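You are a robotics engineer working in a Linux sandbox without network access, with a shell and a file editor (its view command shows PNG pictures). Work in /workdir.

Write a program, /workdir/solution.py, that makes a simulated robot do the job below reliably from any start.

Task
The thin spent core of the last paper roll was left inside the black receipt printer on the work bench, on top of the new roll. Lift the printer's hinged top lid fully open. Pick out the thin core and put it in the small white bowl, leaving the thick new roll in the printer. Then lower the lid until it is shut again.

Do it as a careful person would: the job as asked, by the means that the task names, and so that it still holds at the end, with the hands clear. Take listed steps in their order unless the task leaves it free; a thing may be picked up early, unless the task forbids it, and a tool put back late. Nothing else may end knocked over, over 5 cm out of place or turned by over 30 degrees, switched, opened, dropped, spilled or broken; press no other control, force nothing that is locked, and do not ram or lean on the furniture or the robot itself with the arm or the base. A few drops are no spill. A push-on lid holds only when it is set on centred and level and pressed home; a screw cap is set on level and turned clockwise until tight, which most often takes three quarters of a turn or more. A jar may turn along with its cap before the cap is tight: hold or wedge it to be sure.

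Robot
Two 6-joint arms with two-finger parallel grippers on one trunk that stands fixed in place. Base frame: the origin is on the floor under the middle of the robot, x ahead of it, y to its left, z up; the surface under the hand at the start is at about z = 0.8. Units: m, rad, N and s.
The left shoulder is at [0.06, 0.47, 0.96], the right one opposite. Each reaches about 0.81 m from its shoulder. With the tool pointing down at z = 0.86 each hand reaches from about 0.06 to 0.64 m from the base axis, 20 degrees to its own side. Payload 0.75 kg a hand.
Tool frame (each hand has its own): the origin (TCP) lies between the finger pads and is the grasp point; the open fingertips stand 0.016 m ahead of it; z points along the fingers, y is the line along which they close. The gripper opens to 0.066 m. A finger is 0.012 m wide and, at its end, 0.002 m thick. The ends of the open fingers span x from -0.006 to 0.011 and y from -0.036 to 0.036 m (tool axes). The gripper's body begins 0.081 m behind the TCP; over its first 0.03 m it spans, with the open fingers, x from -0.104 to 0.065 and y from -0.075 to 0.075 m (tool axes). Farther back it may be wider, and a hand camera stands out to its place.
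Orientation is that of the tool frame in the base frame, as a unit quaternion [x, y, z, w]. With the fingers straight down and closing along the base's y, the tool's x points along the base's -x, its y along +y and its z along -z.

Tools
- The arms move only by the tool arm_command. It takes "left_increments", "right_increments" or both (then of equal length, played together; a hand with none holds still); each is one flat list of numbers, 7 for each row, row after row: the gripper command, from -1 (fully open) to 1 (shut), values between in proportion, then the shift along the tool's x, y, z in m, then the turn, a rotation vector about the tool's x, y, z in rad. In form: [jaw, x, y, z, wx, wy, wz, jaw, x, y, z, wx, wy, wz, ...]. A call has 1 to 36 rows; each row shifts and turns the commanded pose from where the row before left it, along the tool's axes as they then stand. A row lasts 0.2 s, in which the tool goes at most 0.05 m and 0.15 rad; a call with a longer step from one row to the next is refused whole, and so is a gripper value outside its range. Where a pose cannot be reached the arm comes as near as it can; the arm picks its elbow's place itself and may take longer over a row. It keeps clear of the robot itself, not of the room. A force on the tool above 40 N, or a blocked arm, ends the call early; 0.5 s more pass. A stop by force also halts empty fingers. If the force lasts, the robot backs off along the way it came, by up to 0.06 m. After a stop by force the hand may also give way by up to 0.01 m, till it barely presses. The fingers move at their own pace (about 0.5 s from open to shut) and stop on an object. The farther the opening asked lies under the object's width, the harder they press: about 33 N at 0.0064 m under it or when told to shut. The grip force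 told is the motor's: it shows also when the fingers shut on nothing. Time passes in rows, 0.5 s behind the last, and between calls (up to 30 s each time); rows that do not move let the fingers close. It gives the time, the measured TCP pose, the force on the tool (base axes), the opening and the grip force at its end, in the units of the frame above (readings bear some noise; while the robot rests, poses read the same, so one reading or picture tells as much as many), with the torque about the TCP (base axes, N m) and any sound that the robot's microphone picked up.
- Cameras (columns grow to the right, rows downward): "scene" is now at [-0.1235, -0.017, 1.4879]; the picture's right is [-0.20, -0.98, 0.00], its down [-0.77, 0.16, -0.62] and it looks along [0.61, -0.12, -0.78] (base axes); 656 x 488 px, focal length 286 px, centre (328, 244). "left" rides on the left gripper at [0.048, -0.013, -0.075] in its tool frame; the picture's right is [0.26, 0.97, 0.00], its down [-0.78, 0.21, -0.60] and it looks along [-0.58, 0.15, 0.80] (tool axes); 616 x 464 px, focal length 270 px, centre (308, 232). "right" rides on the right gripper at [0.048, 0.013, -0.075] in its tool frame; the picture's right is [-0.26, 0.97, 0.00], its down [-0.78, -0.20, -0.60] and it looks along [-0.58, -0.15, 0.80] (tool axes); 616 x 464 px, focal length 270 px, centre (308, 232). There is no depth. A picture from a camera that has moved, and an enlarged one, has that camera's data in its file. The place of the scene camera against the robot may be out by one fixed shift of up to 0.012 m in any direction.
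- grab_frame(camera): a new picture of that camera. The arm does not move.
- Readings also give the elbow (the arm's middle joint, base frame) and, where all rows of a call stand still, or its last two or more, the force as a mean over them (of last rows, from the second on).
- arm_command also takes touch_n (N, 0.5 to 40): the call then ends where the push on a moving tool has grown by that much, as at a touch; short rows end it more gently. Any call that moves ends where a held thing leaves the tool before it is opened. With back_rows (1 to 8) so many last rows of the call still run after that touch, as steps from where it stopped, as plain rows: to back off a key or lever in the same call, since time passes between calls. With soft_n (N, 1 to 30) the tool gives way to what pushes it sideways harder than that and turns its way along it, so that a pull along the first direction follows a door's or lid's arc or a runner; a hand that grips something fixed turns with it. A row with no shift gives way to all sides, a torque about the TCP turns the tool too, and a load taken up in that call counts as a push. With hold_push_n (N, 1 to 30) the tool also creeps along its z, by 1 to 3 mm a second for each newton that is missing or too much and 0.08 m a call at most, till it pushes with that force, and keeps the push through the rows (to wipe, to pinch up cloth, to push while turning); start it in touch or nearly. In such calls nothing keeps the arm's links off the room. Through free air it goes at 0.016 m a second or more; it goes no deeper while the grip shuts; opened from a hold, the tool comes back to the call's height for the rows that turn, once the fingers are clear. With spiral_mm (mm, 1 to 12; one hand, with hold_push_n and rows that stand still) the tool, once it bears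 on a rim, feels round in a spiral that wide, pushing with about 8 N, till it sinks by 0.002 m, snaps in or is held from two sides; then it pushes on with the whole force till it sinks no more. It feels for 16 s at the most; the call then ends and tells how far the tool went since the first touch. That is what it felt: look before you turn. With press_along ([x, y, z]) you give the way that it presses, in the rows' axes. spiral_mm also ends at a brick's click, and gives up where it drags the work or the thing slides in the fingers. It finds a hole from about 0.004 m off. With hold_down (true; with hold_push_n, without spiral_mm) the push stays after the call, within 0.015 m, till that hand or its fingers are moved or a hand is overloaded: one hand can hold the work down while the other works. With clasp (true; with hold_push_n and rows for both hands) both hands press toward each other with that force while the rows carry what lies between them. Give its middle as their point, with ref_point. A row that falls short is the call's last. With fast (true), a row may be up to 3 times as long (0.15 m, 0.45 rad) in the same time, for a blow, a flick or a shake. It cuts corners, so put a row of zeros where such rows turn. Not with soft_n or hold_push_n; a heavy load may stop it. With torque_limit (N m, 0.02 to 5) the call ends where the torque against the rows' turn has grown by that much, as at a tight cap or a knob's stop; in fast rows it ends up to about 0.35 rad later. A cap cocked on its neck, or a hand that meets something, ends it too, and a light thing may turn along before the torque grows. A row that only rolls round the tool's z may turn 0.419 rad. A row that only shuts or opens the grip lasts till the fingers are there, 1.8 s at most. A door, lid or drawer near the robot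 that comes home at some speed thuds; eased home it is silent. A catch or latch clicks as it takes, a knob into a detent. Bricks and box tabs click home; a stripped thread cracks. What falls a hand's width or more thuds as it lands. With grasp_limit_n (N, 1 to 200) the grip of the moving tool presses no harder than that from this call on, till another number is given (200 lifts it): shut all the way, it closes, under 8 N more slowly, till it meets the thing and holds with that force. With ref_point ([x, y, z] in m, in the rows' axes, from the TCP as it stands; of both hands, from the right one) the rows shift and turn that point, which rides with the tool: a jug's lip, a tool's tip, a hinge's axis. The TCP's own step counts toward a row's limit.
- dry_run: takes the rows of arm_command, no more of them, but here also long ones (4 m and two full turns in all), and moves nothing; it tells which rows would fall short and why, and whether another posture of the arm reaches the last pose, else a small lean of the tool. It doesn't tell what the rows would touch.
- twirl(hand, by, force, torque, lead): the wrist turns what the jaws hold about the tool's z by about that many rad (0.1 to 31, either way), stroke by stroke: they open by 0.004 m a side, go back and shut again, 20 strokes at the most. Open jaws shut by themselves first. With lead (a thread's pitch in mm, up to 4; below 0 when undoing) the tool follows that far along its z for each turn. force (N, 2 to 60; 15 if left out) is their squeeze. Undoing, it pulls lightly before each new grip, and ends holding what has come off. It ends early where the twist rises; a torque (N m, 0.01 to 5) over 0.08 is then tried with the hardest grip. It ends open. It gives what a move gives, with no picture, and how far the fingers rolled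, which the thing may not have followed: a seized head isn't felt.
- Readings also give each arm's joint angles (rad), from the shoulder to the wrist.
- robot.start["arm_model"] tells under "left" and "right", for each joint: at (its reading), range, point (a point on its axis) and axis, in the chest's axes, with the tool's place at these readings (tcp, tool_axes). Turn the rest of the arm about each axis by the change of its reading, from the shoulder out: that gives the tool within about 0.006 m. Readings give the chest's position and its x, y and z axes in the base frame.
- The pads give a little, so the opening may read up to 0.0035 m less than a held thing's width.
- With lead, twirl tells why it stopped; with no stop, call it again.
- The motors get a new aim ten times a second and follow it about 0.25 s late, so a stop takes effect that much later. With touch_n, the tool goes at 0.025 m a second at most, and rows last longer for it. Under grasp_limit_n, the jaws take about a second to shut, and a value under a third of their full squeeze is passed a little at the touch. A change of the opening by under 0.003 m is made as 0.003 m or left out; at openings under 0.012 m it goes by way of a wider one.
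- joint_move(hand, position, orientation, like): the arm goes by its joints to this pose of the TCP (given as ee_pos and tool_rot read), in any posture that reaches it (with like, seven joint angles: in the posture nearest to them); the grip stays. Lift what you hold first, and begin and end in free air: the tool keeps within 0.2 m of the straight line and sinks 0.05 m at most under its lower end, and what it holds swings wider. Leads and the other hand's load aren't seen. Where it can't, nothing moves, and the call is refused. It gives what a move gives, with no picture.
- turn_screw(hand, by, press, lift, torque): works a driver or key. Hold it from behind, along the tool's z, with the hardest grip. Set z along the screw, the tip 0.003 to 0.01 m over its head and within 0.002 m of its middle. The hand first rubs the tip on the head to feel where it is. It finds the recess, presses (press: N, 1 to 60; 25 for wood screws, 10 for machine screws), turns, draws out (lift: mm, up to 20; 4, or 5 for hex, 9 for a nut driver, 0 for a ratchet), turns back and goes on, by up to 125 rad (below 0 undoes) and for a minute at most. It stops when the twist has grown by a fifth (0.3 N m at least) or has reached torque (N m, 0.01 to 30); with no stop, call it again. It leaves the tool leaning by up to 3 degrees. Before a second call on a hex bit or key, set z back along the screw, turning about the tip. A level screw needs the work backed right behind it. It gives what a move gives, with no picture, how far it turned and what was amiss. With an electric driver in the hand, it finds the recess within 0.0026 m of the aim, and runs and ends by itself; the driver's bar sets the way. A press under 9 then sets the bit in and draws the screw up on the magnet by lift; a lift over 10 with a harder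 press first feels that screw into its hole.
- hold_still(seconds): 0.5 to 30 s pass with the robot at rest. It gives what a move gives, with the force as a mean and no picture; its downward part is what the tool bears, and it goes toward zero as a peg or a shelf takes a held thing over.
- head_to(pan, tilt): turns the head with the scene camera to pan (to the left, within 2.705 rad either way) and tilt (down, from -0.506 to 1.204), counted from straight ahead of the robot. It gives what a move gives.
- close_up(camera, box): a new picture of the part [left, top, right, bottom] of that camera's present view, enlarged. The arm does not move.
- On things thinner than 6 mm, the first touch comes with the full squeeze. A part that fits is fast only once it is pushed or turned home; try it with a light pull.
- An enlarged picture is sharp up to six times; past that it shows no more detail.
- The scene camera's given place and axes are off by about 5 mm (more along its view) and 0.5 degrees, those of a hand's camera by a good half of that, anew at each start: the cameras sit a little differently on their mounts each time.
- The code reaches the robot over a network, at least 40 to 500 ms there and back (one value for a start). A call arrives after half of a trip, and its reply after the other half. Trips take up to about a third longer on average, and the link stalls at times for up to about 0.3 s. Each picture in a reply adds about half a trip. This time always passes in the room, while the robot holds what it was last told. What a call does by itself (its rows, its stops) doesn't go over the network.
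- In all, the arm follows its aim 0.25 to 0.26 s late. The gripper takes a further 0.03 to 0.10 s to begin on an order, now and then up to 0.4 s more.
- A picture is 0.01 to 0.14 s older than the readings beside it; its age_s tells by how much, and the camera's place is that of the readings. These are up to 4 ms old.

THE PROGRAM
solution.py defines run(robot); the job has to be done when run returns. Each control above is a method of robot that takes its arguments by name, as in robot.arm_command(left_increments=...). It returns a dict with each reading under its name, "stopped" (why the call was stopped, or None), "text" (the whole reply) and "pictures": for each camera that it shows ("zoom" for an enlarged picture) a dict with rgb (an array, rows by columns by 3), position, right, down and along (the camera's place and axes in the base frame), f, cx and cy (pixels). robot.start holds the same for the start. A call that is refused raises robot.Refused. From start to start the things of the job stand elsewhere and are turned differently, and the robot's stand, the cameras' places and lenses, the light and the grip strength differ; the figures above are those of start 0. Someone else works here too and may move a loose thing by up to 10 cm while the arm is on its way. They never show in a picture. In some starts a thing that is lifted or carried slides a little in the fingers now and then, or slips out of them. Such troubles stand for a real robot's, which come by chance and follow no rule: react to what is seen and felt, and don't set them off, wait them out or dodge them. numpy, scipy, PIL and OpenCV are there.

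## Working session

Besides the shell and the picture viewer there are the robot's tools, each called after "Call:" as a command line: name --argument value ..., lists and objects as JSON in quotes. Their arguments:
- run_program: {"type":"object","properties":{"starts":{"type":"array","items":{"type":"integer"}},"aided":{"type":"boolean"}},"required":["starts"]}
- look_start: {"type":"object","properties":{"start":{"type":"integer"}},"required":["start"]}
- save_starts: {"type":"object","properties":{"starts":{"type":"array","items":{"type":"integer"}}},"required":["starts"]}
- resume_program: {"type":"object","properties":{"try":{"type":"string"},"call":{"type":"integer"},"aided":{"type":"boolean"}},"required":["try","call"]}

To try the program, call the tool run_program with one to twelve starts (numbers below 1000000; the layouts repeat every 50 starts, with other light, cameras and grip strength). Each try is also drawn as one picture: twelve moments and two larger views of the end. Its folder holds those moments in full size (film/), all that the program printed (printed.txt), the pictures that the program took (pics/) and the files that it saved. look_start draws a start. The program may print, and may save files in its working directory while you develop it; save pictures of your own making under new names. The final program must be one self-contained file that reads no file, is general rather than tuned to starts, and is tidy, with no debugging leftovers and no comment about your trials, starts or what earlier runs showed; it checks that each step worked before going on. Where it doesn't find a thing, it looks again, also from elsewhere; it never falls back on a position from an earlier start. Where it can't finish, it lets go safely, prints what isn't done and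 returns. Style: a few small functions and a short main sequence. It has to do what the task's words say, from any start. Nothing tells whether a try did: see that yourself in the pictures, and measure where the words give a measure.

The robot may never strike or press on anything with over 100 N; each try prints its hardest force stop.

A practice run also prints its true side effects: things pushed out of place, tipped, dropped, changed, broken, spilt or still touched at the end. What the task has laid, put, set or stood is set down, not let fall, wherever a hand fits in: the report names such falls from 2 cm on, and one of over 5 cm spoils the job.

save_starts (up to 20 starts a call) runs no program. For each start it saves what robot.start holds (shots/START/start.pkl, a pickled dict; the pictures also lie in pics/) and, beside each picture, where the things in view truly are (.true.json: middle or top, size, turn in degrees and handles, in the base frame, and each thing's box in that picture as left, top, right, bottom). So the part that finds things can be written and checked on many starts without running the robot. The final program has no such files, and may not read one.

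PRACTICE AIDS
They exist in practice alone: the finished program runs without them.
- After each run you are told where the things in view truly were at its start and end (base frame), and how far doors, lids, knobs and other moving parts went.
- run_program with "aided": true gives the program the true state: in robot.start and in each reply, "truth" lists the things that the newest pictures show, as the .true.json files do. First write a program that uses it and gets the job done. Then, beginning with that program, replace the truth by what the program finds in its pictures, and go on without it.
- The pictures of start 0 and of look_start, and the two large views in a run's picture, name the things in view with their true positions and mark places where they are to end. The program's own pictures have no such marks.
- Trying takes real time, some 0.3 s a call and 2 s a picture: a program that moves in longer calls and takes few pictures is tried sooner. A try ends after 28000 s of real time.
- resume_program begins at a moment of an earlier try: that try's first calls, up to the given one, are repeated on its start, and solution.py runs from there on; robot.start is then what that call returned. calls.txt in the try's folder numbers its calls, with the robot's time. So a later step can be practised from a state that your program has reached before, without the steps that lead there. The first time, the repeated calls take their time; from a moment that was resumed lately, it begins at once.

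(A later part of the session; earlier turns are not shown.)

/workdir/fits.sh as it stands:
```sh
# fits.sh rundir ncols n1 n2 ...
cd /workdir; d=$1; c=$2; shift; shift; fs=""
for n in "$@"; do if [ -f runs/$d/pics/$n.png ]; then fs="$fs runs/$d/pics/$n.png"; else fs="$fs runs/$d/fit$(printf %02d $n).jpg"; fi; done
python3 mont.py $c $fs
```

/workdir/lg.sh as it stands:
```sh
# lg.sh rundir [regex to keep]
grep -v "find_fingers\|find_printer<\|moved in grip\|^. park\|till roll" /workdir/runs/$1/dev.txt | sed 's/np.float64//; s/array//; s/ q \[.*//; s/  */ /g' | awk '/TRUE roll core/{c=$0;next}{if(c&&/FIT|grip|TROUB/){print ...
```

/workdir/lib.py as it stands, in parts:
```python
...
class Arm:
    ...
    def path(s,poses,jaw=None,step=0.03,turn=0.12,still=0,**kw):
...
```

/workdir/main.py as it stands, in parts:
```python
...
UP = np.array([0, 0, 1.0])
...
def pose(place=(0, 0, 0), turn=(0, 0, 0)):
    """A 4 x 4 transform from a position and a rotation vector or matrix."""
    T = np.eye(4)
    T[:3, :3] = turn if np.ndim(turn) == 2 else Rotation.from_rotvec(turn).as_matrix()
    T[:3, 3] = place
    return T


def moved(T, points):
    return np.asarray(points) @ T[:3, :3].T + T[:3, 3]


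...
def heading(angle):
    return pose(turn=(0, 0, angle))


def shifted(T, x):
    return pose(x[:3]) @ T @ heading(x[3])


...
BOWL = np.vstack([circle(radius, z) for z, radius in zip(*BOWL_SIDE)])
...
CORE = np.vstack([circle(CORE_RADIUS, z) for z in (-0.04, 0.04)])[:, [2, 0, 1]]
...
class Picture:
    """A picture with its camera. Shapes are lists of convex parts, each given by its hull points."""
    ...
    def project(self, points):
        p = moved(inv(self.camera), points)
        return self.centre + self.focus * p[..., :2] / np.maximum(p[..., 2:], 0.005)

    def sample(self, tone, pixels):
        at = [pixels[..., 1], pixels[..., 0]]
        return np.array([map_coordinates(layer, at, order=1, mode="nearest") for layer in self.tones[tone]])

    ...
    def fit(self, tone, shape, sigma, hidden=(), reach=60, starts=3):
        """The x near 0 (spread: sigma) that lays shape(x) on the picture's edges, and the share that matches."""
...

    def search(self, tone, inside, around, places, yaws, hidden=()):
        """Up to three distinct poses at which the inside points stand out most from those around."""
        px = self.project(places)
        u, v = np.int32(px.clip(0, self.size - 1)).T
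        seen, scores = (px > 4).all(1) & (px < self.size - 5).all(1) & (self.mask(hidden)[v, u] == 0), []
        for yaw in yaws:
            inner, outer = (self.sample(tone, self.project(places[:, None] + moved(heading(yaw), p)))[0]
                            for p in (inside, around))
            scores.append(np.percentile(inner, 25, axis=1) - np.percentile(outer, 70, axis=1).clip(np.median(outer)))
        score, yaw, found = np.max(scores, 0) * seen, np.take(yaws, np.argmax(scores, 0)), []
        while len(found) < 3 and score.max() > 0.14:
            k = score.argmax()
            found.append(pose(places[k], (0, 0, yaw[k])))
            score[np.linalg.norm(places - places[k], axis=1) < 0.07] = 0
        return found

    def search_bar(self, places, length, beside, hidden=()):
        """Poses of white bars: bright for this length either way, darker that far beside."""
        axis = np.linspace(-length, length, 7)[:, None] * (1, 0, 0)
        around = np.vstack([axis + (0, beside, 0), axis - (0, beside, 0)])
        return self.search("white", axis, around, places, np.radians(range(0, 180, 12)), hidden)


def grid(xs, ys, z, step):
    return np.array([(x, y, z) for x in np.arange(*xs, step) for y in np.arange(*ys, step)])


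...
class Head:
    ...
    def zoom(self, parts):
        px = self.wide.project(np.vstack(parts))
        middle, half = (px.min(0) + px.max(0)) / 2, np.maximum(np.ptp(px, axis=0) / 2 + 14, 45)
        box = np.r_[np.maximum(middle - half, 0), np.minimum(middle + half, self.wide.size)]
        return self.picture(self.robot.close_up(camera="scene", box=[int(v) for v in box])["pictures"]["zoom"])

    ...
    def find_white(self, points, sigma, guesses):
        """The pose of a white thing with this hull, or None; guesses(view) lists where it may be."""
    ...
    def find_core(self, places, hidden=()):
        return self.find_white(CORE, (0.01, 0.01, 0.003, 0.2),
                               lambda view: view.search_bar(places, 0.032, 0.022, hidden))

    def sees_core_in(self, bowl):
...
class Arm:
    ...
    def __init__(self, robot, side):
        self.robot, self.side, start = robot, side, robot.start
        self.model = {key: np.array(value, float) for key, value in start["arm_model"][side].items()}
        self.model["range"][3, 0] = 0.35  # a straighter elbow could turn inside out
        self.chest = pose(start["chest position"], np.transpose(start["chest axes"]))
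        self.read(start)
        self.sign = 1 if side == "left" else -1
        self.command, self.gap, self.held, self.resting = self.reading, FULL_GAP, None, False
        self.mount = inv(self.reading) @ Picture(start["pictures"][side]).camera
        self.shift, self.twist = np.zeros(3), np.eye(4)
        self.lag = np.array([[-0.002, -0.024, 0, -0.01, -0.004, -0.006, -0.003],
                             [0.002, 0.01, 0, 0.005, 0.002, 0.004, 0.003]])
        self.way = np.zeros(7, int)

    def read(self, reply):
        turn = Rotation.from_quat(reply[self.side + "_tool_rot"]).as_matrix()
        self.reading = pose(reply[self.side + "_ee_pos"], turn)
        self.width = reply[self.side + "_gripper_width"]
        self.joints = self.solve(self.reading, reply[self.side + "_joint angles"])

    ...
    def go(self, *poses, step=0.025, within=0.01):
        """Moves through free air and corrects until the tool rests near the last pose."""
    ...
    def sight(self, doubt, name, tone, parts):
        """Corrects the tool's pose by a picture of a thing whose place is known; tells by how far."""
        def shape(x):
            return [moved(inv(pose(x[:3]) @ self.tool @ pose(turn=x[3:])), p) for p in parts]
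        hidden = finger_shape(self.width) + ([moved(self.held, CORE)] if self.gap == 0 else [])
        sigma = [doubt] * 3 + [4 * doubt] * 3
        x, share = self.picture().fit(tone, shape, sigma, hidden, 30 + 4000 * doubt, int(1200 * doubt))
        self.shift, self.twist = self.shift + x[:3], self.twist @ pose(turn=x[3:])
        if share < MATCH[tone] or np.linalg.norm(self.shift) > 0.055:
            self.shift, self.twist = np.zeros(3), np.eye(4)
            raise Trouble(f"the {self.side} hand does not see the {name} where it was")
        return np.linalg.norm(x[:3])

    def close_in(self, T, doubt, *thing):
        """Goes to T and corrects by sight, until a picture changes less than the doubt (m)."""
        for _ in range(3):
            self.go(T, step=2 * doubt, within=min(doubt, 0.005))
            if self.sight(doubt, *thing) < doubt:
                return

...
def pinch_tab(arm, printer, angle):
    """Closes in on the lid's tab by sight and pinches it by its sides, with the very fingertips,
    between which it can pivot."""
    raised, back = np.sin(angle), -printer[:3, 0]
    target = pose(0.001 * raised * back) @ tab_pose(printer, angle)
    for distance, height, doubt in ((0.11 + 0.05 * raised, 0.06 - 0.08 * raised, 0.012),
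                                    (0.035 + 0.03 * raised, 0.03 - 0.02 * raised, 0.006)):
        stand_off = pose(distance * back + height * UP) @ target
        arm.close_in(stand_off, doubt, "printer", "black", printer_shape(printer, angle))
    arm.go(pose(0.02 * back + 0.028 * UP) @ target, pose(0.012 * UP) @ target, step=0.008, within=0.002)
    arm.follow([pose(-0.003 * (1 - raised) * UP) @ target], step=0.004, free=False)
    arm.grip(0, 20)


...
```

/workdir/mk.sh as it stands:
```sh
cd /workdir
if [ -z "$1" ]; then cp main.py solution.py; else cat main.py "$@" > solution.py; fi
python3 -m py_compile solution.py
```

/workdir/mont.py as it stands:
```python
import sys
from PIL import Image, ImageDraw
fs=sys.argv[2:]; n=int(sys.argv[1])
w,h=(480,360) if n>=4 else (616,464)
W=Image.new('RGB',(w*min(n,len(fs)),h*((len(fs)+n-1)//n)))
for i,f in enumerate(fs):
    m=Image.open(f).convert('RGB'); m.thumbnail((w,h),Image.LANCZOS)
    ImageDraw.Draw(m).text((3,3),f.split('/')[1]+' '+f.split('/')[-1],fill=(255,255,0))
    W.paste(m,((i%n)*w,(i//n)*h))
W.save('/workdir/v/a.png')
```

View /workdir/v/a.png

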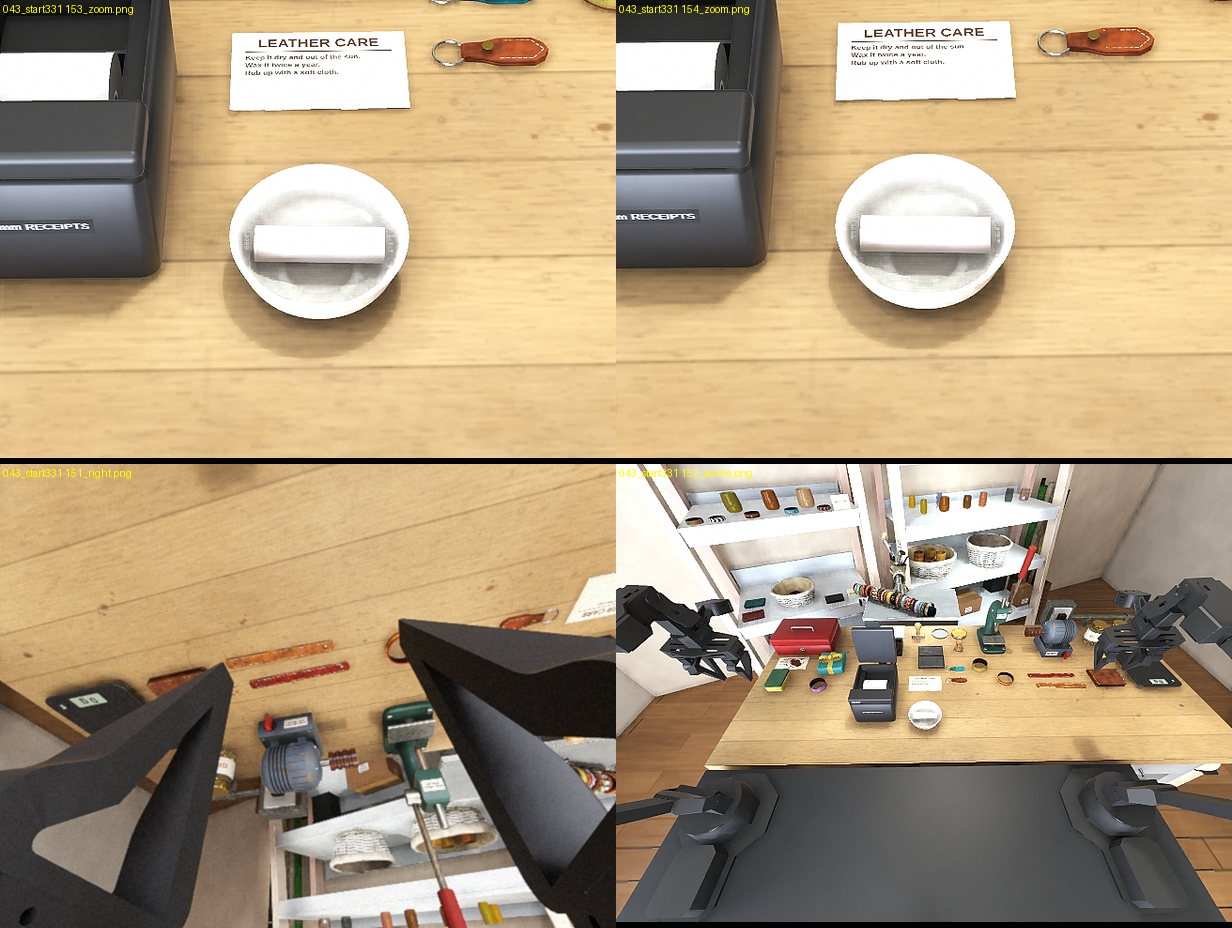

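```bash
cd /workdir; nproc; cat > t_bowls.py <<'E'
import sys, glob, json, pickle, os
from main import *
from PIL import Image
from multiprocessing import Pool
def load(f):
    j = json.load(open(f[:-3] + 'json')); j['rgb'] = np.array(Image.open(f).convert('RGB')); return j
def one(f):
    j = load(f); p = Picture(j)
    u, v = p.size / 2
    ray = p.camera[:3, :3] @ np.array([(u - j['cx']) / j['f'], (v - j['cy']) / j['f'], 1])
    c = p.camera[:3, 3] + ray * (0.82 - p.camera[2, 3]) / ray[2]
    rgb = j['rgb'][int(v) - 40:int(v) + 40, int(u) - 50:int(u) + 50]
    if np.median(rgb.min(2)) < 110: return None
    T = pose((c[0], c[1], 0.8))
    x, q = p.fit('white', lambda x: [moved(shifted(T, x), BOWL)], (0.01, 0.01, 0.006, 0.001), starts=1)
    return (f, shifted(T, x), q) if q > 0.8 else None
if __name__ == '__main__':
    done = pickle.load(open('bowls.pkl', 'rb')) if os.path.exists('bowls.pkl') else {}
    fs = [f for f in sorted(glob.glob('runs/*/pics/*zoom.png')) if f not in done and int(f[5:8]) >= 11]
    print(len(fs))
    with Pool(4) as P: done.update(zip(fs, P.map(one, fs, 8)))
    pickle.dump(done, open('bowls.pkl', 'wb'))
    print(sum(v is not None for v in done.values()))
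E
OMP_NUM_THREADS=1 timeout 560 python3 t_bowls.py
```

```text
2
2149
706
```

```bash
cd /workdir && cat > t_bowls2.py <<'E'
import pickle, numpy as np, cv2
from t_bowls import *
D = [v for v in pickle.load(open('bowls.pkl', 'rb')).values() if v]
def old(p, bowl, length=.024, beside=.016):
    places = moved(bowl, grid((-0.016, 0.017), (-0.016, 0.017), 0.027, 0.004))
    axis = np.linspace(-length, length, 7)[:, None] * (1, 0, 0); around = np.vstack([axis + (0, beside, 0), axis - (0, beside, 0)]); best=-9
    for yaw in np.radians(range(0,180,12)):
        inner, outer = (p.sample('white', p.project(places[:, None] + moved(heading(yaw), q)))[0] for q in (axis, around))
        best=max(best,(np.percentile(inner, 25, axis=1) - np.percentile(outer, 70, axis=1).clip(np.median(outer))).max())
    return best
def prep(v):
    f, B, q = v; j = load(f); p = Picture(j)
    g = np.arange(-60, 61) * .001
    pts = np.stack(np.meshgrid(g, g, [0.028], indexing='ij'), -1)[:, :, 0]
    px = p.project(moved(B, pts))
    rgb = cv2.remap(j['rgb'], np.float32(px[::-1, ::-1, 0]), np.float32(px[::-1, ::-1, 1]), cv2.INTER_LINEAR)
    return f, old(p, B), rgb, p.sample('white', px)[0]
if __name__ == '__main__':
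    with Pool(2) as P: R = P.map(prep, D, 8)
    pickle.dump(R, open('bowls2.pkl', 'wb'))
    print(np.histogram([r[1] for r in R], np.arange(-.1, .6, .02)))
    R = sorted(R, key=lambda r: abs(r[1] - .14))[:100]; R.sort(key=lambda r: r[1])
    tiles = []
    for f, s, rgb, _ in R:
        im = rgb[:, :, ::-1].copy(); cv2.putText(im, f'{s:.2f} {f[5:8]}/{f.split("start")[1].split("/")[0]}', (1, 11), 0, .4, (0, 0, 200)); tiles.append(im)
    cv2.imwrite('v/a.png', np.vstack([np.hstack(tiles[i:i+10]) for i in range(0, 100, 10)]))
E
OMP_NUM_THREADS=1 python3 t_bowls2.py
```

```text
(array([  0,   0,   2,   1,  27, 149, 157, 107,  47,  12,   0,   0,   0,
         0,   6,   7,  16,   8,  21,  27,  14,  19,   7,  13,   8,   4,
         5,   7,   5,   8,   4,   2,   2,   4]), array([-1.00000000e-01, -8.00000000e-02, -6.00000000e-02, -4.00000000e-02,
       -2.00000000e-02,  1.38777878e-17,  2.00000000e-02,  4.00000000e-02,
        6.00000000e-02,  8.00000000e-02,  1.00000000e-01,  1.20000000e-01,
        1.40000000e-01,  1.60000000e-01,  1.80000000e-01,  2.00000000e-01,
        2.20000000e-01,  2.40000000e-01,  2.60000000e-01,  2.80000000e-01,
        3.00000000e-01,  3.20000000e-01,  3.40000000e-01,  3.60000000e-01,
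        3.80000000e-01,  4.00000000e-01,  4.20000000e-01,  4.40000000e-01,
        4.60000000e-01,  4.80000000e-01,  5.00000000e-01,  5.20000000e-01,
        5.40000000e-01,  5.60000000e-01,  5.80000000e-01]))
```

View /workdir/v/a.png

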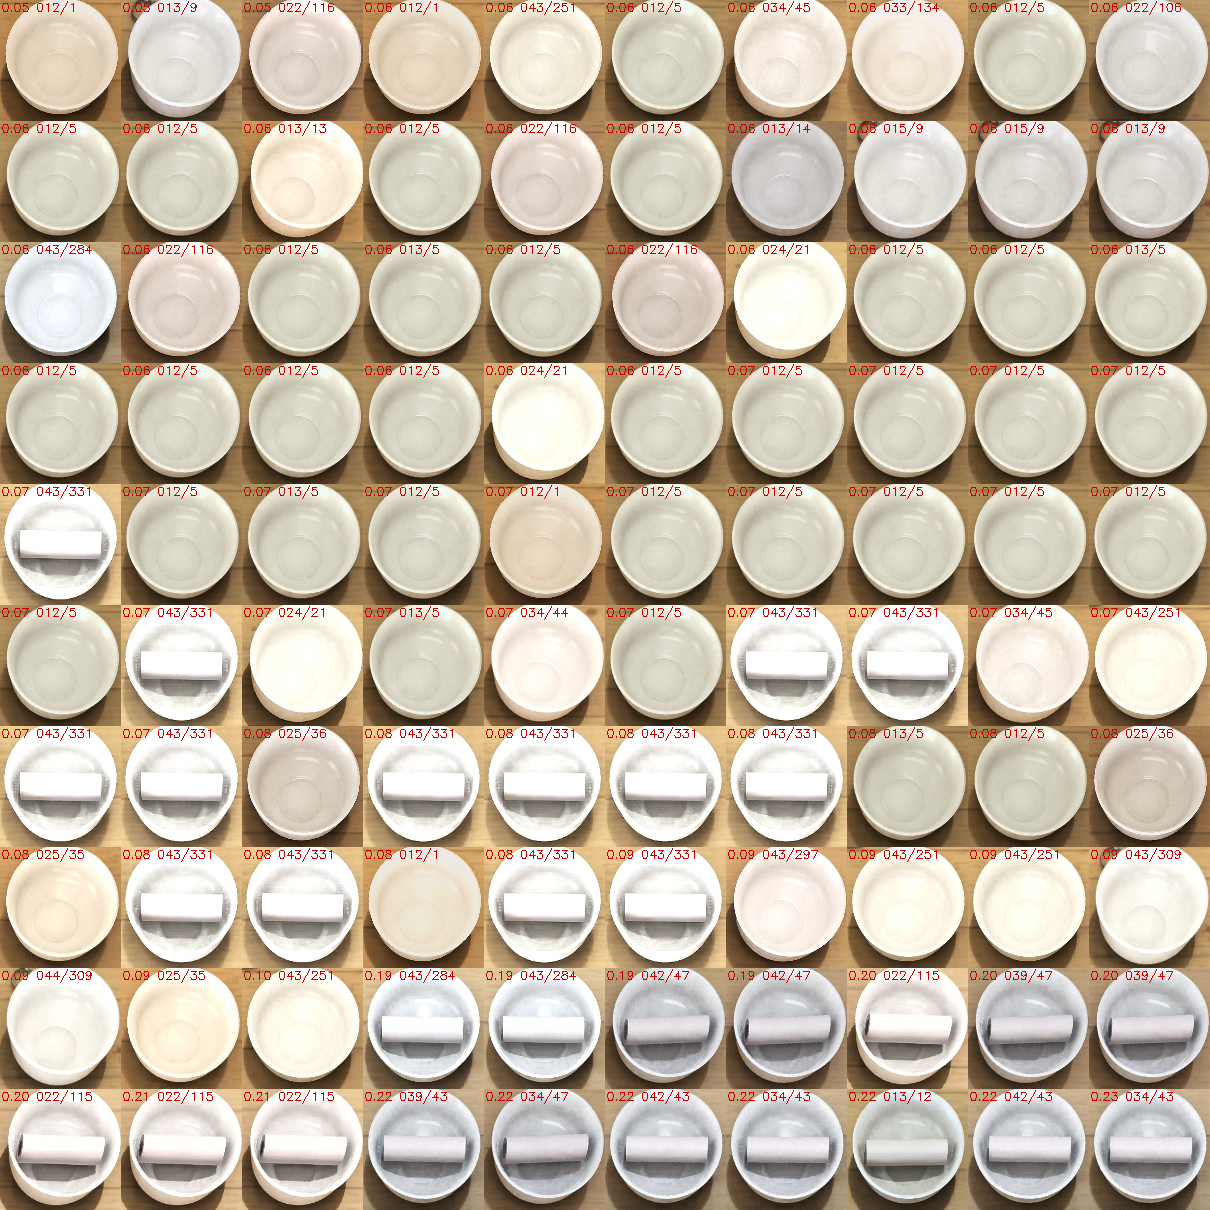

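```bash
cd /workdir && cat > t_bowls3.py <<'E'
from t_bowls2 import *
R = pickle.load(open('bowls2.pkl', 'rb'))
lab = {r[0]: r[1] > .14 or ('043_start331' in r[0] and int(r[0].split('/')[-1][:3]) > 150) for r in R}
VAR = [(.024, .006, .002, 8), (.024, .008, .003, 12), (.02, .006, .002, 12), (.024, .005, .002, 6)]
def score(v):
    f, bowl, q = v; p = Picture(load(f)); out = []
    for length, beside, step, dy in VAR:
        places = moved(bowl, grid((-0.016, 0.017), (-0.016, 0.017), 0.027, step))
        axis = np.linspace(-length, length, 7)[:, None] * (1, 0, 0); best = -9
        for yaw in np.radians(range(0, 360, dy)):
            inner, outer = (p.sample('white', p.project(places[:, None] + moved(heading(yaw), q)))[0] for q in (axis, axis + (0, beside, 0)))
            best = max(best, (np.percentile(inner, 25, axis=1) - np.percentile(outer, 70, axis=1).clip(np.median(outer))).max())
        out.append(best)
    return out
if __name__ == '__main__':
    with Pool(2) as P: S = np.array(P.map(score, D, 8))
    L = np.array([lab[v[0]] for v in D]); names = np.array([v[0][5:8] + '/' + v[0].split('start')[1].split('/')[0] for v in D])
    for k, var in enumerate(VAR):
        i = np.argsort(S[L, k])[:40:4]; o = np.argsort(-S[~L, k])[:12:2]
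        print(var, '\n in ', list(zip(names[L][i], S[L, k][i].round(2))), '\n out', list(zip(names[~L][o], S[~L, k][o].round(2))))
E
OMP_NUM_THREADS=1 timeout 570 python3 t_bowls3.py | sed 's/np\.str_//g; s/np\.float[0-9]*//g; s/[()'"'"']//g'
```

```text
0.024, 0.006, 0.002, 8 
 in  [043/331, 0.02, 043/331, 0.03, 043/331, 0.04, 043/331, 0.06, 016/69, 0.14, 016/53, 0.15, 012/3, 0.17, 022/106, 0.18, 033/34, 0.19, 033/134, 0.2] 
 out [034/49, 0.09, 024/28, 0.07, 024/26, 0.07, 042/37, 0.07, 025/37, 0.07, 024/28, 0.06]
0.024, 0.008, 0.003, 12 
 in  [012/3, 0.25, 043/331, 0.26, 016/53, 0.28, 043/331, 0.29, 043/331, 0.3, 043/331, 0.31, 026/34, 0.32, 013/12, 0.34, 034/41, 0.36, 043/287, 0.37] 
 out [034/49, 0.1, 024/26, 0.08, 024/26, 0.08, 025/37, 0.08, 042/37, 0.08, 017/64, 0.07]
0.02, 0.006, 0.002, 12 
 in  [043/331, 0.01, 043/331, 0.01, 043/331, 0.01, 043/331, 0.02, 043/287, 0.12, 012/3, 0.15, 012/3, 0.15, 026/34, 0.16, 042/43, 0.17, 042/47, 0.19] 
 out [032/84, 0.09, 034/49, 0.08, 024/26, 0.08, 024/28, 0.07, 024/28, 0.07, 024/28, 0.07]
0.024, 0.005, 0.002, 6 
 in  [043/331, 0.0, 043/331, 0.01, 043/331, 0.01, 043/331, 0.01, 043/287, 0.1, 034/43, 0.14, 022/106, 0.14, 024/22, 0.15, 034/43, 0.16, 016/19, 0.17] 
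 out [034/49, 0.07, 024/26, 0.06, 024/28, 0.06, 025/33, 0.06, 017/64, 0.06, 024/28, 0.06]
```

```bash
cd /workdir && sed -i 's/^VAR = .*/VAR = [(.024, .008, .003, 12, .018), (.024, .008, .003, 12, .021), (.024, .01, .003, 12, .018), (.024, .008, .003, 12, .024)]/; s/for length, beside, step, dy in VAR/for length, beside, step, dy, w in VAR/; s/grid((-0.016, 0.017), (-0.016, 0.017), 0.027, step)/grid((-w, w+.001), (-w, w+.001), 0.027, step)/' t_bowls3.py && OMP_NUM_THREADS=1 timeout 570 python3 t_bowls3.py | sed 's/np\.str_//g; s/np\.float[0-9]*//g; s/[()'"'"']//g'
```

```text
0.024, 0.008, 0.003, 12, 0.018 
 in  [043/331, 0.16, 043/331, 0.18, 043/331, 0.19, 043/331, 0.2, 016/53, 0.22, 026/34, 0.24, 013/12, 0.28, 033/34, 0.29, 034/43, 0.32, 042/47, 0.33] 
 out [034/49, 0.11, 025/37, 0.09, 025/37, 0.08, 017/64, 0.08, 042/37, 0.08, 024/26, 0.08]
0.024, 0.008, 0.003, 12, 0.021 
 in  [043/331, 0.19, 043/331, 0.2, 043/331, 0.22, 043/331, 0.23, 043/284, 0.24, 039/43, 0.28, 034/43, 0.29, 034/43, 0.29, 039/47, 0.33, 043/287, 0.34] 
 out [034/49, 0.12, 023/207, 0.1, 024/26, 0.09, 025/33, 0.09, 025/37, 0.09, 023/207, 0.09]
0.024, 0.01, 0.003, 12, 0.018 
 in  [043/331, 0.35, 043/331, 0.35, 043/331, 0.36, 043/331, 0.38, 016/53, 0.39, 024/22, 0.4, 042/43, 0.43, 043/287, 0.44, 039/43, 0.45, 042/47, 0.47] 
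 out [034/49, 0.15, 025/37, 0.1, 039/37, 0.1, 042/37, 0.09, 025/33, 0.09, 024/26, 0.09]
0.024, 0.008, 0.003, 12, 0.024 
 in  [043/331, 0.17, 043/331, 0.19, 043/331, 0.2, 043/331, 0.21, 042/43, 0.23, 034/43, 0.26, 022/115, 0.27, 013/15, 0.3, 039/47, 0.31, 022/115, 0.31] 
 out [034/49, 0.15, 024/26, 0.13, 039/37, 0.12, 032/37, 0.11, 042/37, 0.11, 023/207, 0.11]
```

```bash
cd /workdir && cat > t_marg.py <<'E'
import glob, re, sys, numpy as np
from collections import defaultdict
S = defaultdict(list); SH = []
for f in sorted(glob.glob('runs/*/dev.txt')):
    if int(f[5:8]) < int(sys.argv[1]): continue
    name = f[5:8] + '/' + f.split('start')[1].split('/')[0]
    shift = {'l': np.zeros(3), 'r': np.zeros(3)}; side = 'l'; best = defaultdict(float); top = defaultdict(float)
    for l in open(f):
        if l[:2] in ('l ', 'r '):
            side = l[0]
            if 'park' in l: shift[side] = np.zeros(3)
        m = re.search(r'FIT (\d+) (\S+) (\w+) share (\S+) x \[([^\]]*)\]', l)
        if m:
            who, q, x = m[2].split('<'), float(m[4]), np.array(m[5].split(), float)
            if who[0] == 'sight':
                S['sight ' + m[3]].append((q, name + '#' + m[1])); shift[side] = shift[side] + x[:3]
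                top[side + m[3]] = max(top[side + m[3]], np.linalg.norm(shift[side]))
            elif who[0] in ('find_fingers', 'find_held'): S[who[0]].append((q, name + '#' + m[1]))
            else:
                k = who[0] if who[0] == 'find_printer' else who[1]; best[k] = max(best[k], q)
        m = re.match(r'\s+(find_\w+) (\(|None)', l)
        if m:
            if m[2] == '(': S[m[1]].append((best[m[1]], name))
            else: S[m[1] + ' none'].append((-best[m[1]], name))
            best[m[1]] = 0
    SH += [(round(v), name, k) for k, v in top.items()]
for k, v in S.items():
    seen = {}
    for q, n in sorted(v): seen.setdefault(n.split('/')[1].split('#')[0], (q, n))
    print(k, len(v), 'median %.2f' % np.median([q for q, _ in v]), ' '.join(f'{q}:{n}' for q, n in list(seen.values())[:7]))
print(sorted(SH)[::-1][:16])
E
python3 t_marg.py 16
```

```text
find_fingers 306 median 0.83 0.52:016/62#12 0.53:022/112#13 0.58:016/69#12 0.59:021/102#48 0.6:016/19#12 0.62:016/52#44 0.64:032/37#26
find_printer 314 median 0.79 0.59:020/100 0.72:022/117 0.73:018/0 0.74:016/53 0.74:032/37 0.75:016/19 0.75:016/69
find_bowl 213 median 0.94 0.84:022/106 0.85:016/55 0.85:017/64 0.86:021/107 0.86:039/43 0.88:019/10 0.89:021/101
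find_core 95 median 0.95 0.71:019/10 0.84:026/34 0.85:021/107 0.88:016/64 0.88:022/116 0.9:021/101 0.9:022/112
sight any 275 median 0.94 0.03:016/53#34 0.04:016/64#30 0.13:022/112#44 0.48:026/34#32 0.52:019/10#190 0.55:016/19#34 0.8:020/108#33
find_held 143 median 0.90 0.53:020/108#34 0.68:018/10#11 0.7:022/112#55 0.73:026/34#42 0.73:042/40#39 0.74:039/37#41 0.75:016/55#33
find_core none 43 median -0.22 -0.63:019/0 -0.57:022/115 -0.55:019/10 -0.42:042/37 -0.39:016/53 -0.39:032/84 -0.33:026/34
sight black 296 median 0.76 0.32:020/100#33 0.57:016/62#18 0.57:019/0#34 0.61:021/113#33 0.62:016/69#18 0.62:021/107#45 0.63:016/55#18
sight white 74 median 0.92 0.76:022/115#46 0.82:042/43#25 0.85:016/52#36 0.85:016/62#36 0.85:017/59#27 0.85:020/100#45 0.86:039/47#27
[(60, '044/309', 'lblack'), (59, '021/110', 'rany'), (47, '016/19', 'rany'), (46, '039/40', 'lblack'), (46, '017/64', 'rany'), (43, '042/40', 'lblack'), (41, '019/0', 'rblack'), (37, '032/102', 'lblack'), (36, '042/37', 'lblack'), (36, '021/109', 'lblack'), (35, '039/37', 'lblack'), (34, '016/52', 'lblack'), (33, '042/37', 'lwhite'), (33, '039/37', 'lwhite'), (33, '020/100', 'lblack'), (33, '016/57', 'lblack')]
```

```bash
cd /workdir && python3 - <<'E'
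s=open('main.py').read()
def rep(a,b):
    global s
    assert s.count(a)==1,a
    s=s.replace(a,b)
rep("def search(self, tone, inside, around, places, yaws, hidden=()):","def search(self, tone, inside, around, places, yaws, hidden=(), contrast=0.14):")
rep("score.max() > 0.14:","score.max() > contrast:")
rep('''
    def search_bar(self, places, length, beside, hidden=()):
        """Poses of white bars: bright for this length either way, darker that far beside."""
        axis = np.linspace(-length, length, 7)[:, None] * (1, 0, 0)
        around = np.vstack([axis + (0, beside, 0), axis - (0, beside, 0)])
        return self.search("white", axis, around, places, np.radians(range(0, 180, 12)), hidden)
''','')
rep('''        return self.find_white(CORE, (0.01, 0.01, 0.003, 0.2),
                               lambda view: view.search_bar(places, 0.032, 0.022, hidden))
''','''        axis, yaws = np.linspace((-0.032, 0, 0), (0.032, 0, 0), 7), np.radians(range(0, 180, 12))
        beside = np.vstack([axis + (0, 0.022, 0), axis - (0, 0.022, 0)])
        return self.find_white(CORE, (0.01, 0.01, 0.003, 0.2),
                               lambda view: view.search("white", axis, beside, places, yaws, hidden))
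''')
rep('''        places = moved(bowl, grid((-0.016, 0.017), (-0.016, 0.017), 0.027, 0.004))
        return bool(self.zoom([moved(bowl, BOWL)]).search_bar(places, 0.024, 0.016))
''','''        """White on white, the core shows by its straight edge against its own shadow."""
        places = moved(bowl, grid((-0.018, 0.019), (-0.018, 0.019), 0.027, 0.003))
        edge, yaws = np.linspace((-0.024, 0, 0), (0.024, 0, 0), 7), np.radians(range(0, 360, 12))
        picture = self.zoom([moved(bowl, BOWL)])
        return bool(picture.search("white", edge, edge + (0, 0.01, 0), places, yaws, contrast=0.22))
''')
rep('''        self.shift, self.twist = np.zeros(3), np.eye(4)
        self.lag''','''        self.shift, self.twist, self.misses = np.zeros(3), np.eye(4), 0
        self.lag''')
rep('''        """Corrects the tool's pose by a picture of a thing whose place is known; tells by how far."""
''','''        """Corrects the tool's pose by a picture of a thing whose place is known; tells by how far.
        A large correction may mean that the thing was moved, so it is believed only when it recurs."""
''')
rep('''np.linalg.norm(self.shift) > 0.055:
            self.shift, self.twist = np.zeros(3), np.eye(4)
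''','''np.linalg.norm(self.shift) > 0.055 + 0.015 * min(self.misses, 2):
            self.shift, self.twist, self.misses = np.zeros(3), np.eye(4), self.misses + 1
''')
rep('''        """Goes to T and corrects by sight, until a picture changes less than the doubt (m)."""
        for _ in range(3):
            self.go(T, step''','''        """Goes to T and corrects by sight, until a picture changes less than the doubt (m).
        After a miss it looks from another height."""
        for _ in range(3):
            self.go(pose(self.misses % 3 * doubt * UP) @ T, step''')
open('main.py','w').write(s)
E
awk 'length>120' main.py; diff main.py main_v9.py | grep -c .; bash mk.sh dev.py
```

```text
55
```

Call:
run_program --starts '[309,331]' --aided true

```text
start 309: the program ran to its end; ended at 212 s after 148 calls; force stops 0; side effects: none; picture: runs/045_start309/film.png
truly, at the start (base frame, m): receipt printer paper lid middle [0.474, 0.15, 0.912], turned to -0.0 degrees (shut 0.0, open 95.0); spent roll core middle [0.4, 0.15, 0.94], turned -90.0 degrees; small bowl middle [0.476, -0.15, 0.821], turned 175.0 degrees; receipt printer middle [0.45, 0.15, 0.861], turned -90.0 degrees; leather strap middle [0.515, -0.55, 0.802], turned -92.0 degrees; receipt printer cord middle [0.59, 0.126, 0.836]; corded bracelet middle [0.55, -0.34, 0.808], turned -90.0 degrees
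truly, at the end (base frame, m): receipt printer paper lid middle [0.474, 0.149, 0.912], turned to -0.0 degrees (shut 0.0, open 95.0); spent roll core middle [0.475, -0.151, 0.828], turned -91.0 degrees; small bowl middle [0.476, -0.15, 0.821], turned 175.0 degrees; ribbon bracelet middle [0.525, 0.39, 0.811], turned -90.0 degrees; sponge middle [0.55, 0.55, 0.816]; leather strap middle [0.515, -0.55, 0.802], turned -92.0 degrees; corded bracelet middle [0.55, -0.34, 0.808], turned -90.0 degrees; leather strap middle [0.57, -0.53, 0.802], turned -90.0 degrees; receipt printer middle [0.451, 0.148, 0.861], turned -89.0 degrees; box lid middle [0.642, 0.36, 0.832], turned -86.0 degrees; gift box middle [0.642, 0.36, 0.816], turned -86.0 degrees; press lever middle [0.749, -0.364, 1.098], turned to -0.0 degrees (shut 0.0, open 63.0); stained card middle [0.662, 0.54, 0.801], turned -88.0 degrees
truly, parts that move: receipt printer paper lid turns from 0 (shut) to 95 (open) degrees: -0 at the start, -0 to 95 on the way, -0 at the end; burnishing wheel turns from 0 (shut) to 360 (open) degrees: -0 at the start, -0 to -0 on the way, -0 at the end; burnisher switch turns from 0 (shut) to 60 (open) degrees: 0 at the start, 0 to 0 on the way, 0 at the end; tool drawer slides from 0 (shut) to 320 (open) mm: 0 at the start, 0 to 0 on the way, 0 at the end; press ram slides from 0 (shut) to 30 (open) mm: 0 at the start, 0 to 0 on the way, 0 at the end; brown fob key ring turns from -120 (shut) to 120 (open) degrees: -0.1 at the start, -0.1 to -0.1 on the way, -0.1 at the end; teal fob rivet slides from 0 (shut) to 3 (open) mm: 0 at the start, 0 to 0 on the way, 0 at the end; teal fob key ring turns from -120 (shut) to 120 (open) degrees: -0.1 at the start, -0.1 to -0.1 on the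 way, -0.1 at the end
Trying again: the left hand does not see the printer where it was
Trying again: the left hand does not see the printer where it was
Done: the core is in the bowl and the lid is shut.

start 331: the program ran to its end; ended at 227 s after 160 calls; force stops 0; side effects: none; picture: runs/045_start331/film.png
truly, at the start (base frame, m): receipt printer paper lid middle [0.474, 0.15, 0.912], turned to -0.0 degrees (shut 0.0, open 95.0); spent roll core middle [0.4, 0.15, 0.94], turned -90.0 degrees; small bowl middle [0.361, -0.019, 0.821], turned -20.0 degrees; receipt printer middle [0.45, 0.15, 0.861], turned -90.0 degrees; ribbon bracelet middle [0.525, 0.39, 0.811], turned -90.0 degrees; leather strap middle [0.515, -0.55, 0.802], turned -92.0 degrees
truly, at the end (base frame, m): receipt printer paper lid middle [0.476, 0.149, 0.912], turned to -0.0 degrees (shut 0.0, open 95.0); spent roll core middle [0.363, -0.019, 0.828], turned 88.0 degrees; small bowl middle [0.361, -0.019, 0.821], turned -20.0 degrees; ribbon bracelet middle [0.525, 0.39, 0.811], turned -90.0 degrees; leather strap middle [0.515, -0.55, 0.802], turned -92.0 degrees; receipt printer middle [0.452, 0.149, 0.861], turned -90.0 degrees; sponge middle [0.55, 0.55, 0.816]; corded bracelet middle [0.55, -0.34, 0.808], turned -90.0 degrees; leather strap middle [0.57, -0.53, 0.802], turned -90.0 degrees; box lid middle [0.642, 0.36, 0.832], turned -86.0 degrees
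truly, parts that move: receipt printer paper lid turns from 0 (shut) to 95 (open) degrees: -0 at the start, -0 to 95 on the way, -0 at the end; teal fob key ring turns from -120 (shut) to 120 (open) degrees: -0.1 at the start, -0.1 to -0.1 on the way, -0.1 at the end; brown fob key ring turns from -120 (shut) to 120 (open) degrees: -0.1 at the start, -0.1 to -0.1 on the way, -0.1 at the end; teal fob rivet slides from 0 (shut) to 3 (open) mm: 0 at the start, 0 to 0 on the way, 0 at the end; press ram slides from 0 (shut) to 30 (open) mm: 0 at the start, 0 to 0 on the way, 0 at the end; brown fob rivet slides from 0 (shut) to 3 (open) mm: 0 at the start, 0 to 0 on the way, 0 at the end
Done: the core is in the bowl and the lid is shut.
```

```bash
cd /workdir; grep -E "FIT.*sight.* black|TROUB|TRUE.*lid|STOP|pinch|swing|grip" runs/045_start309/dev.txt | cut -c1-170
```

```text
      TRUE  paper lid -0.0
   grip [(0.0659, 0.1), (0.0216, 10.1)]
   moved in grip [-0.3  1.4 -2.4]
  FIT 16 sight<close_in black share 0.76 x [-15.6 -45.1  26.3  39.7  16.7 -28.1]
  FIT 17 sight<close_in black share 0.73 x [-12.9  -3.7  -9.8   0.4 -24.7  48.3]
TROUBLE the left hand does not see the printer where it was
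  FIT 22 sight<close_in black share 0.70 x [-10.2 -42.4  30.6  42.9  38.9 -44.6]
  FIT 23 sight<close_in black share 0.65 x [ -9.7  -6.6  -4.9 -10.8  18.6  19.9]
  FIT 24 sight<close_in black share 0.61 x [-2.   3.5  0.  17.8  3.5  7.9]
  FIT 25 sight<close_in black share 0.44 x [ -6.8   1.1  -8.5  -0.8   5.6 -11.9]
TROUBLE the left hand does not see the printer where it was
  FIT 30 sight<close_in black share 0.86 x [-31.9 -35.7  16.5 100.3 -60.6  47.9]
  FIT 31 sight<close_in black share 0.84 x [ 1.1 -0.8 -3.5 -3.8 -9.2 18.1]
  FIT 32 sight<close_in black share 0.70 x [ 2.3  0.5 -1.8  3.9  5.6  8.8]
l pinch_tab    t102 to [0.371 0.139 0.949] err [-0.7 -0.1 -0.7] rot [-0.2  0.  -0. ] w 0.0659 F [-8. 11.  2.] q [ 0.22  1.99 -1.15  0.9 ]
l pinch_tab    t104 to [0.371 0.139 0.934] err [ 2.2 -0.8  8.2] rot [-0.8 -0.8  0.3] w 0.0659 F [ 1. -3. 11.] q [ 0.23  1.99 -1.18  0.89]
   grip [(0.05, 18.8), (0.0214, 9.6)]
      TRUE  paper lid 0.1
   moved in grip [2.7 4.8 0. ]
      TRUE  paper lid 20.2
l swing_lid    t109 to [0.392 0.139 0.993] err [-0.7  1.  -3.9] rot [ 1.1  0.5 -0.6] w 0.0498 F [ -4.   5. -10.] q [ 0.18  1.88 -1.05  0.94]
      TRUE  paper lid 20.4
      TRUE  paper lid 46.6
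l swing_lid    t113 to [0.438 0.139 1.04 ] err [-0.4 -1.  -1.5] rot [ 0.5  0.4 -0.8] w 0.05 F [-11.  15.  -4.] q [ 0.2   1.68 -0.94  0.95]
      TRUE  paper lid 46.7
      TRUE  paper lid 71.6
l swing_lid    t116 to [0.5   0.139 1.062] err [-0.1 -1.9 -0.9] rot [ 0.3  0.5 -0.8] w 0.05 F [-11.  10.  -2.] q [ 0.31  1.42 -0.84  0.95]
      TRUE  paper lid 71.7
      TRUE  paper lid 95.0
l swing_lid    t120 to [0.566 0.139 1.057] err [-1.1 -2.1  1.1] rot [ 0.1  0.4 -0.7] w 0.0498 F [-23.  15.  -4.] q [ 0.49  1.16 -0.76  0.95]
      TRUE  paper lid 94.6
l swing_lid    t122 to [0.56  0.139 1.058] err [ 1.8 -1.6 -0.1] rot [ 0.1 -0.  -0.6] w 0.0496 F [ 17. -12.   4.] q [ 0.48  1.18 -0.78  0.94]
   grip [(0.0657, 0.0), (0.0214, 9.9)]
   moved in grip [-0.7  1.2 -0.5]
   grip [(0.0657, 0.0), (0.0315, 0.0)]
   moved in grip [ 0.   0.  -0.1]
   grip [(0.0657, 0.1), (0.0655, 0.1)]
   moved in grip [0.8 0.4 1.8]
  FIT 47 sight<close_in black share 0.80 x [-22.6 -32.9  24.7  76.3 -40.   84. ]
  FIT 48 sight<close_in black share 0.80 x [ -1.3  -0.5  -4.8   3.7 -16.3   7.7]
  FIT 49 sight<close_in black share 0.80 x [ 1.6  2.9 -0.9 -6.4  1.2 17.5]
l pinch_tab    t185 to [0.558 0.141 1.071] err [ 0.1  0.  -0.6] rot [ 0.1 -0.  -0. ] w 0.0657 F [-15.  12.  -5.] q [ 0.44  1.23 -0.79  0.93]
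l pinch_tab    t186 to [0.558 0.141 1.059] err [-0.2 -1.3  0.9] rot [-0.3  0.1  0. ] w 0.0657 F [ 2. -3.  6.] q [ 0.45  1.25 -0.8   0.9 ]
   grip [(0.0496, 18.3), (0.0655, 0.0)]
      TRUE  paper lid 95.0
   moved in grip [ 1.8  3.5 -0.8]
      TRUE  paper lid 74.6
l swing_lid    t192 to [0.502 0.14  1.058] err [4.9 3.5 4.5] rot [-0.6 -0.6  0.9] w 0.0498 F [12. -9.  7.] q [ 0.31  1.47 -0.89  0.91]
      TRUE  paper lid 74.5
      TRUE  paper lid 50.0
l swing_lid    t196 to [0.444 0.14  1.037] err [3.6 4.7 6.6] rot [-1.  -0.7  1.3] w 0.0498 F [ 6. -6.  7.] q [ 0.2   1.7  -0.98  0.92]
      TRUE  paper lid 49.9
      TRUE  paper lid 24.1
l swing_lid    t200 to [0.399 0.14  0.993] err [1.3 4.8 4.8] rot [ 0.4 -0.1  0.4] w 0.0496 F [-4.  6. 11.] q [ 0.17  1.89 -1.08  0.91]
      TRUE  paper lid 23.9
      TRUE  paper lid 3.2
l swing_lid    t203 to [0.377 0.14  0.935] err [ 6.2  6.5 15.9] rot [ 0.4 -1.5  0.6] w 0.0496 F [-6. 10. 22.] q [ 0.23  2.01 -1.22  0.89]
   grip [(0.0659, 0.9), (0.0655, 0.0)]
      TRUE  paper lid -0.0
   moved in grip [-2.2 -7.1  0. ]
```

```bash
cd /workdir && bash fits.sh 045_start309 2 22 24 25 31
```

```text
(no output)
```

View /workdir/v/a.png

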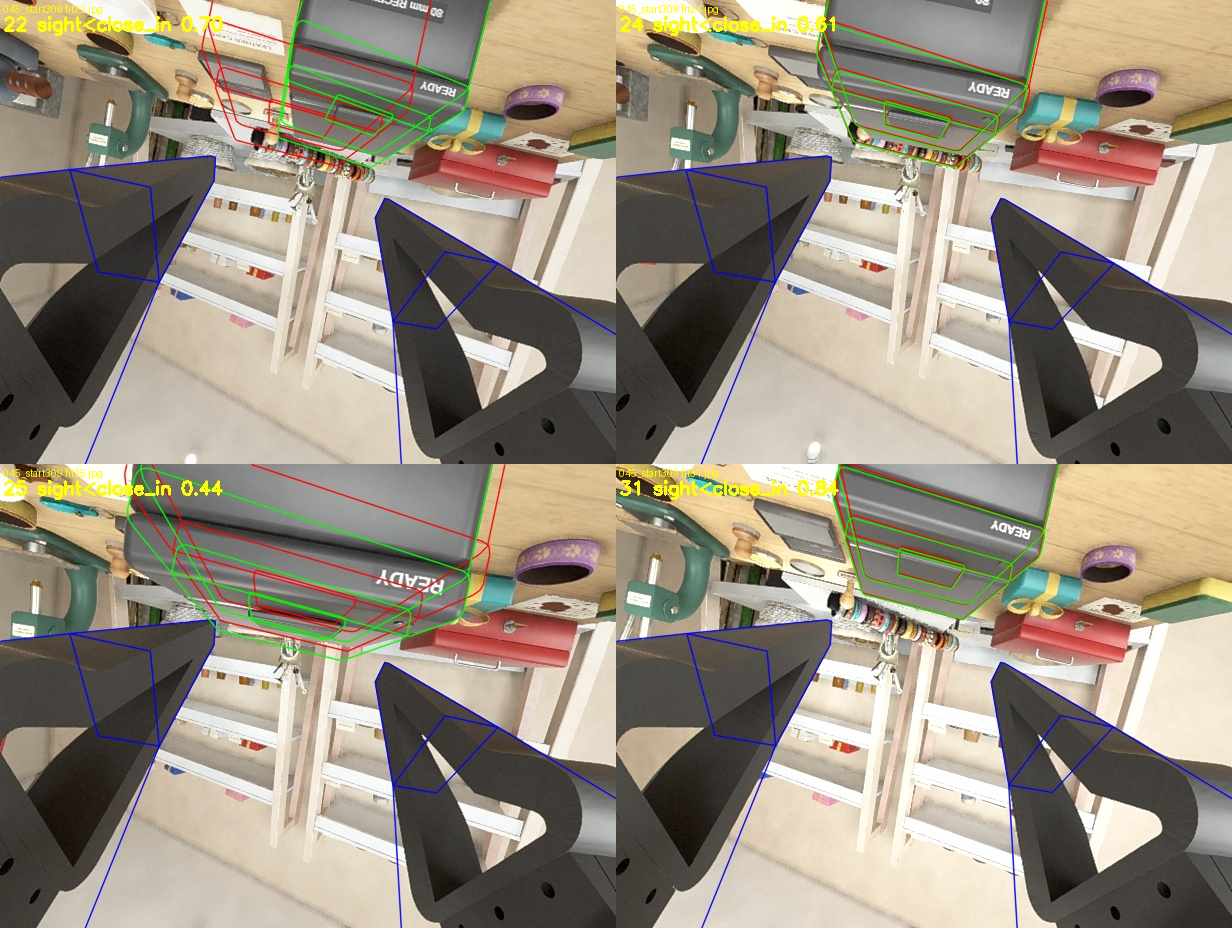

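```bash
cd /workdir && sed -i 's/0.06 - 0.08 \* raised, 0.012)/0.085 - 0.105 * raised, 0.012)/' main.py && grep -n "0.085 - 0.105" main.py && bash mk.sh dev.py; cat sm.sh
```

```text
607:    for distance, height, doubt in ((0.11 + 0.05 * raised, 0.085 - 0.105 * raised, 0.012),
# sm.sh runprefix : short summary of each try
for d in /workdir/runs/$1*; do r=$(basename $d); echo "== $r: $(tail -1 $d/printed.txt | cut -c1-60)"; bash /workdir/lg.sh $r 'TROUB|STOP|TEXT|Traceback|Error' | grep -v "heard: click" | uniq -c | head -12
grep "FIT" $d/dev.txt | grep -v "find_printer<" | awk '{k=$3; sub(/find_white</,"",k); if(!(k in m)||$6<m[k])m[k]=$6}END{for(k in m)printf "%s %s; ",k,m[k]; print ""}'; done
```

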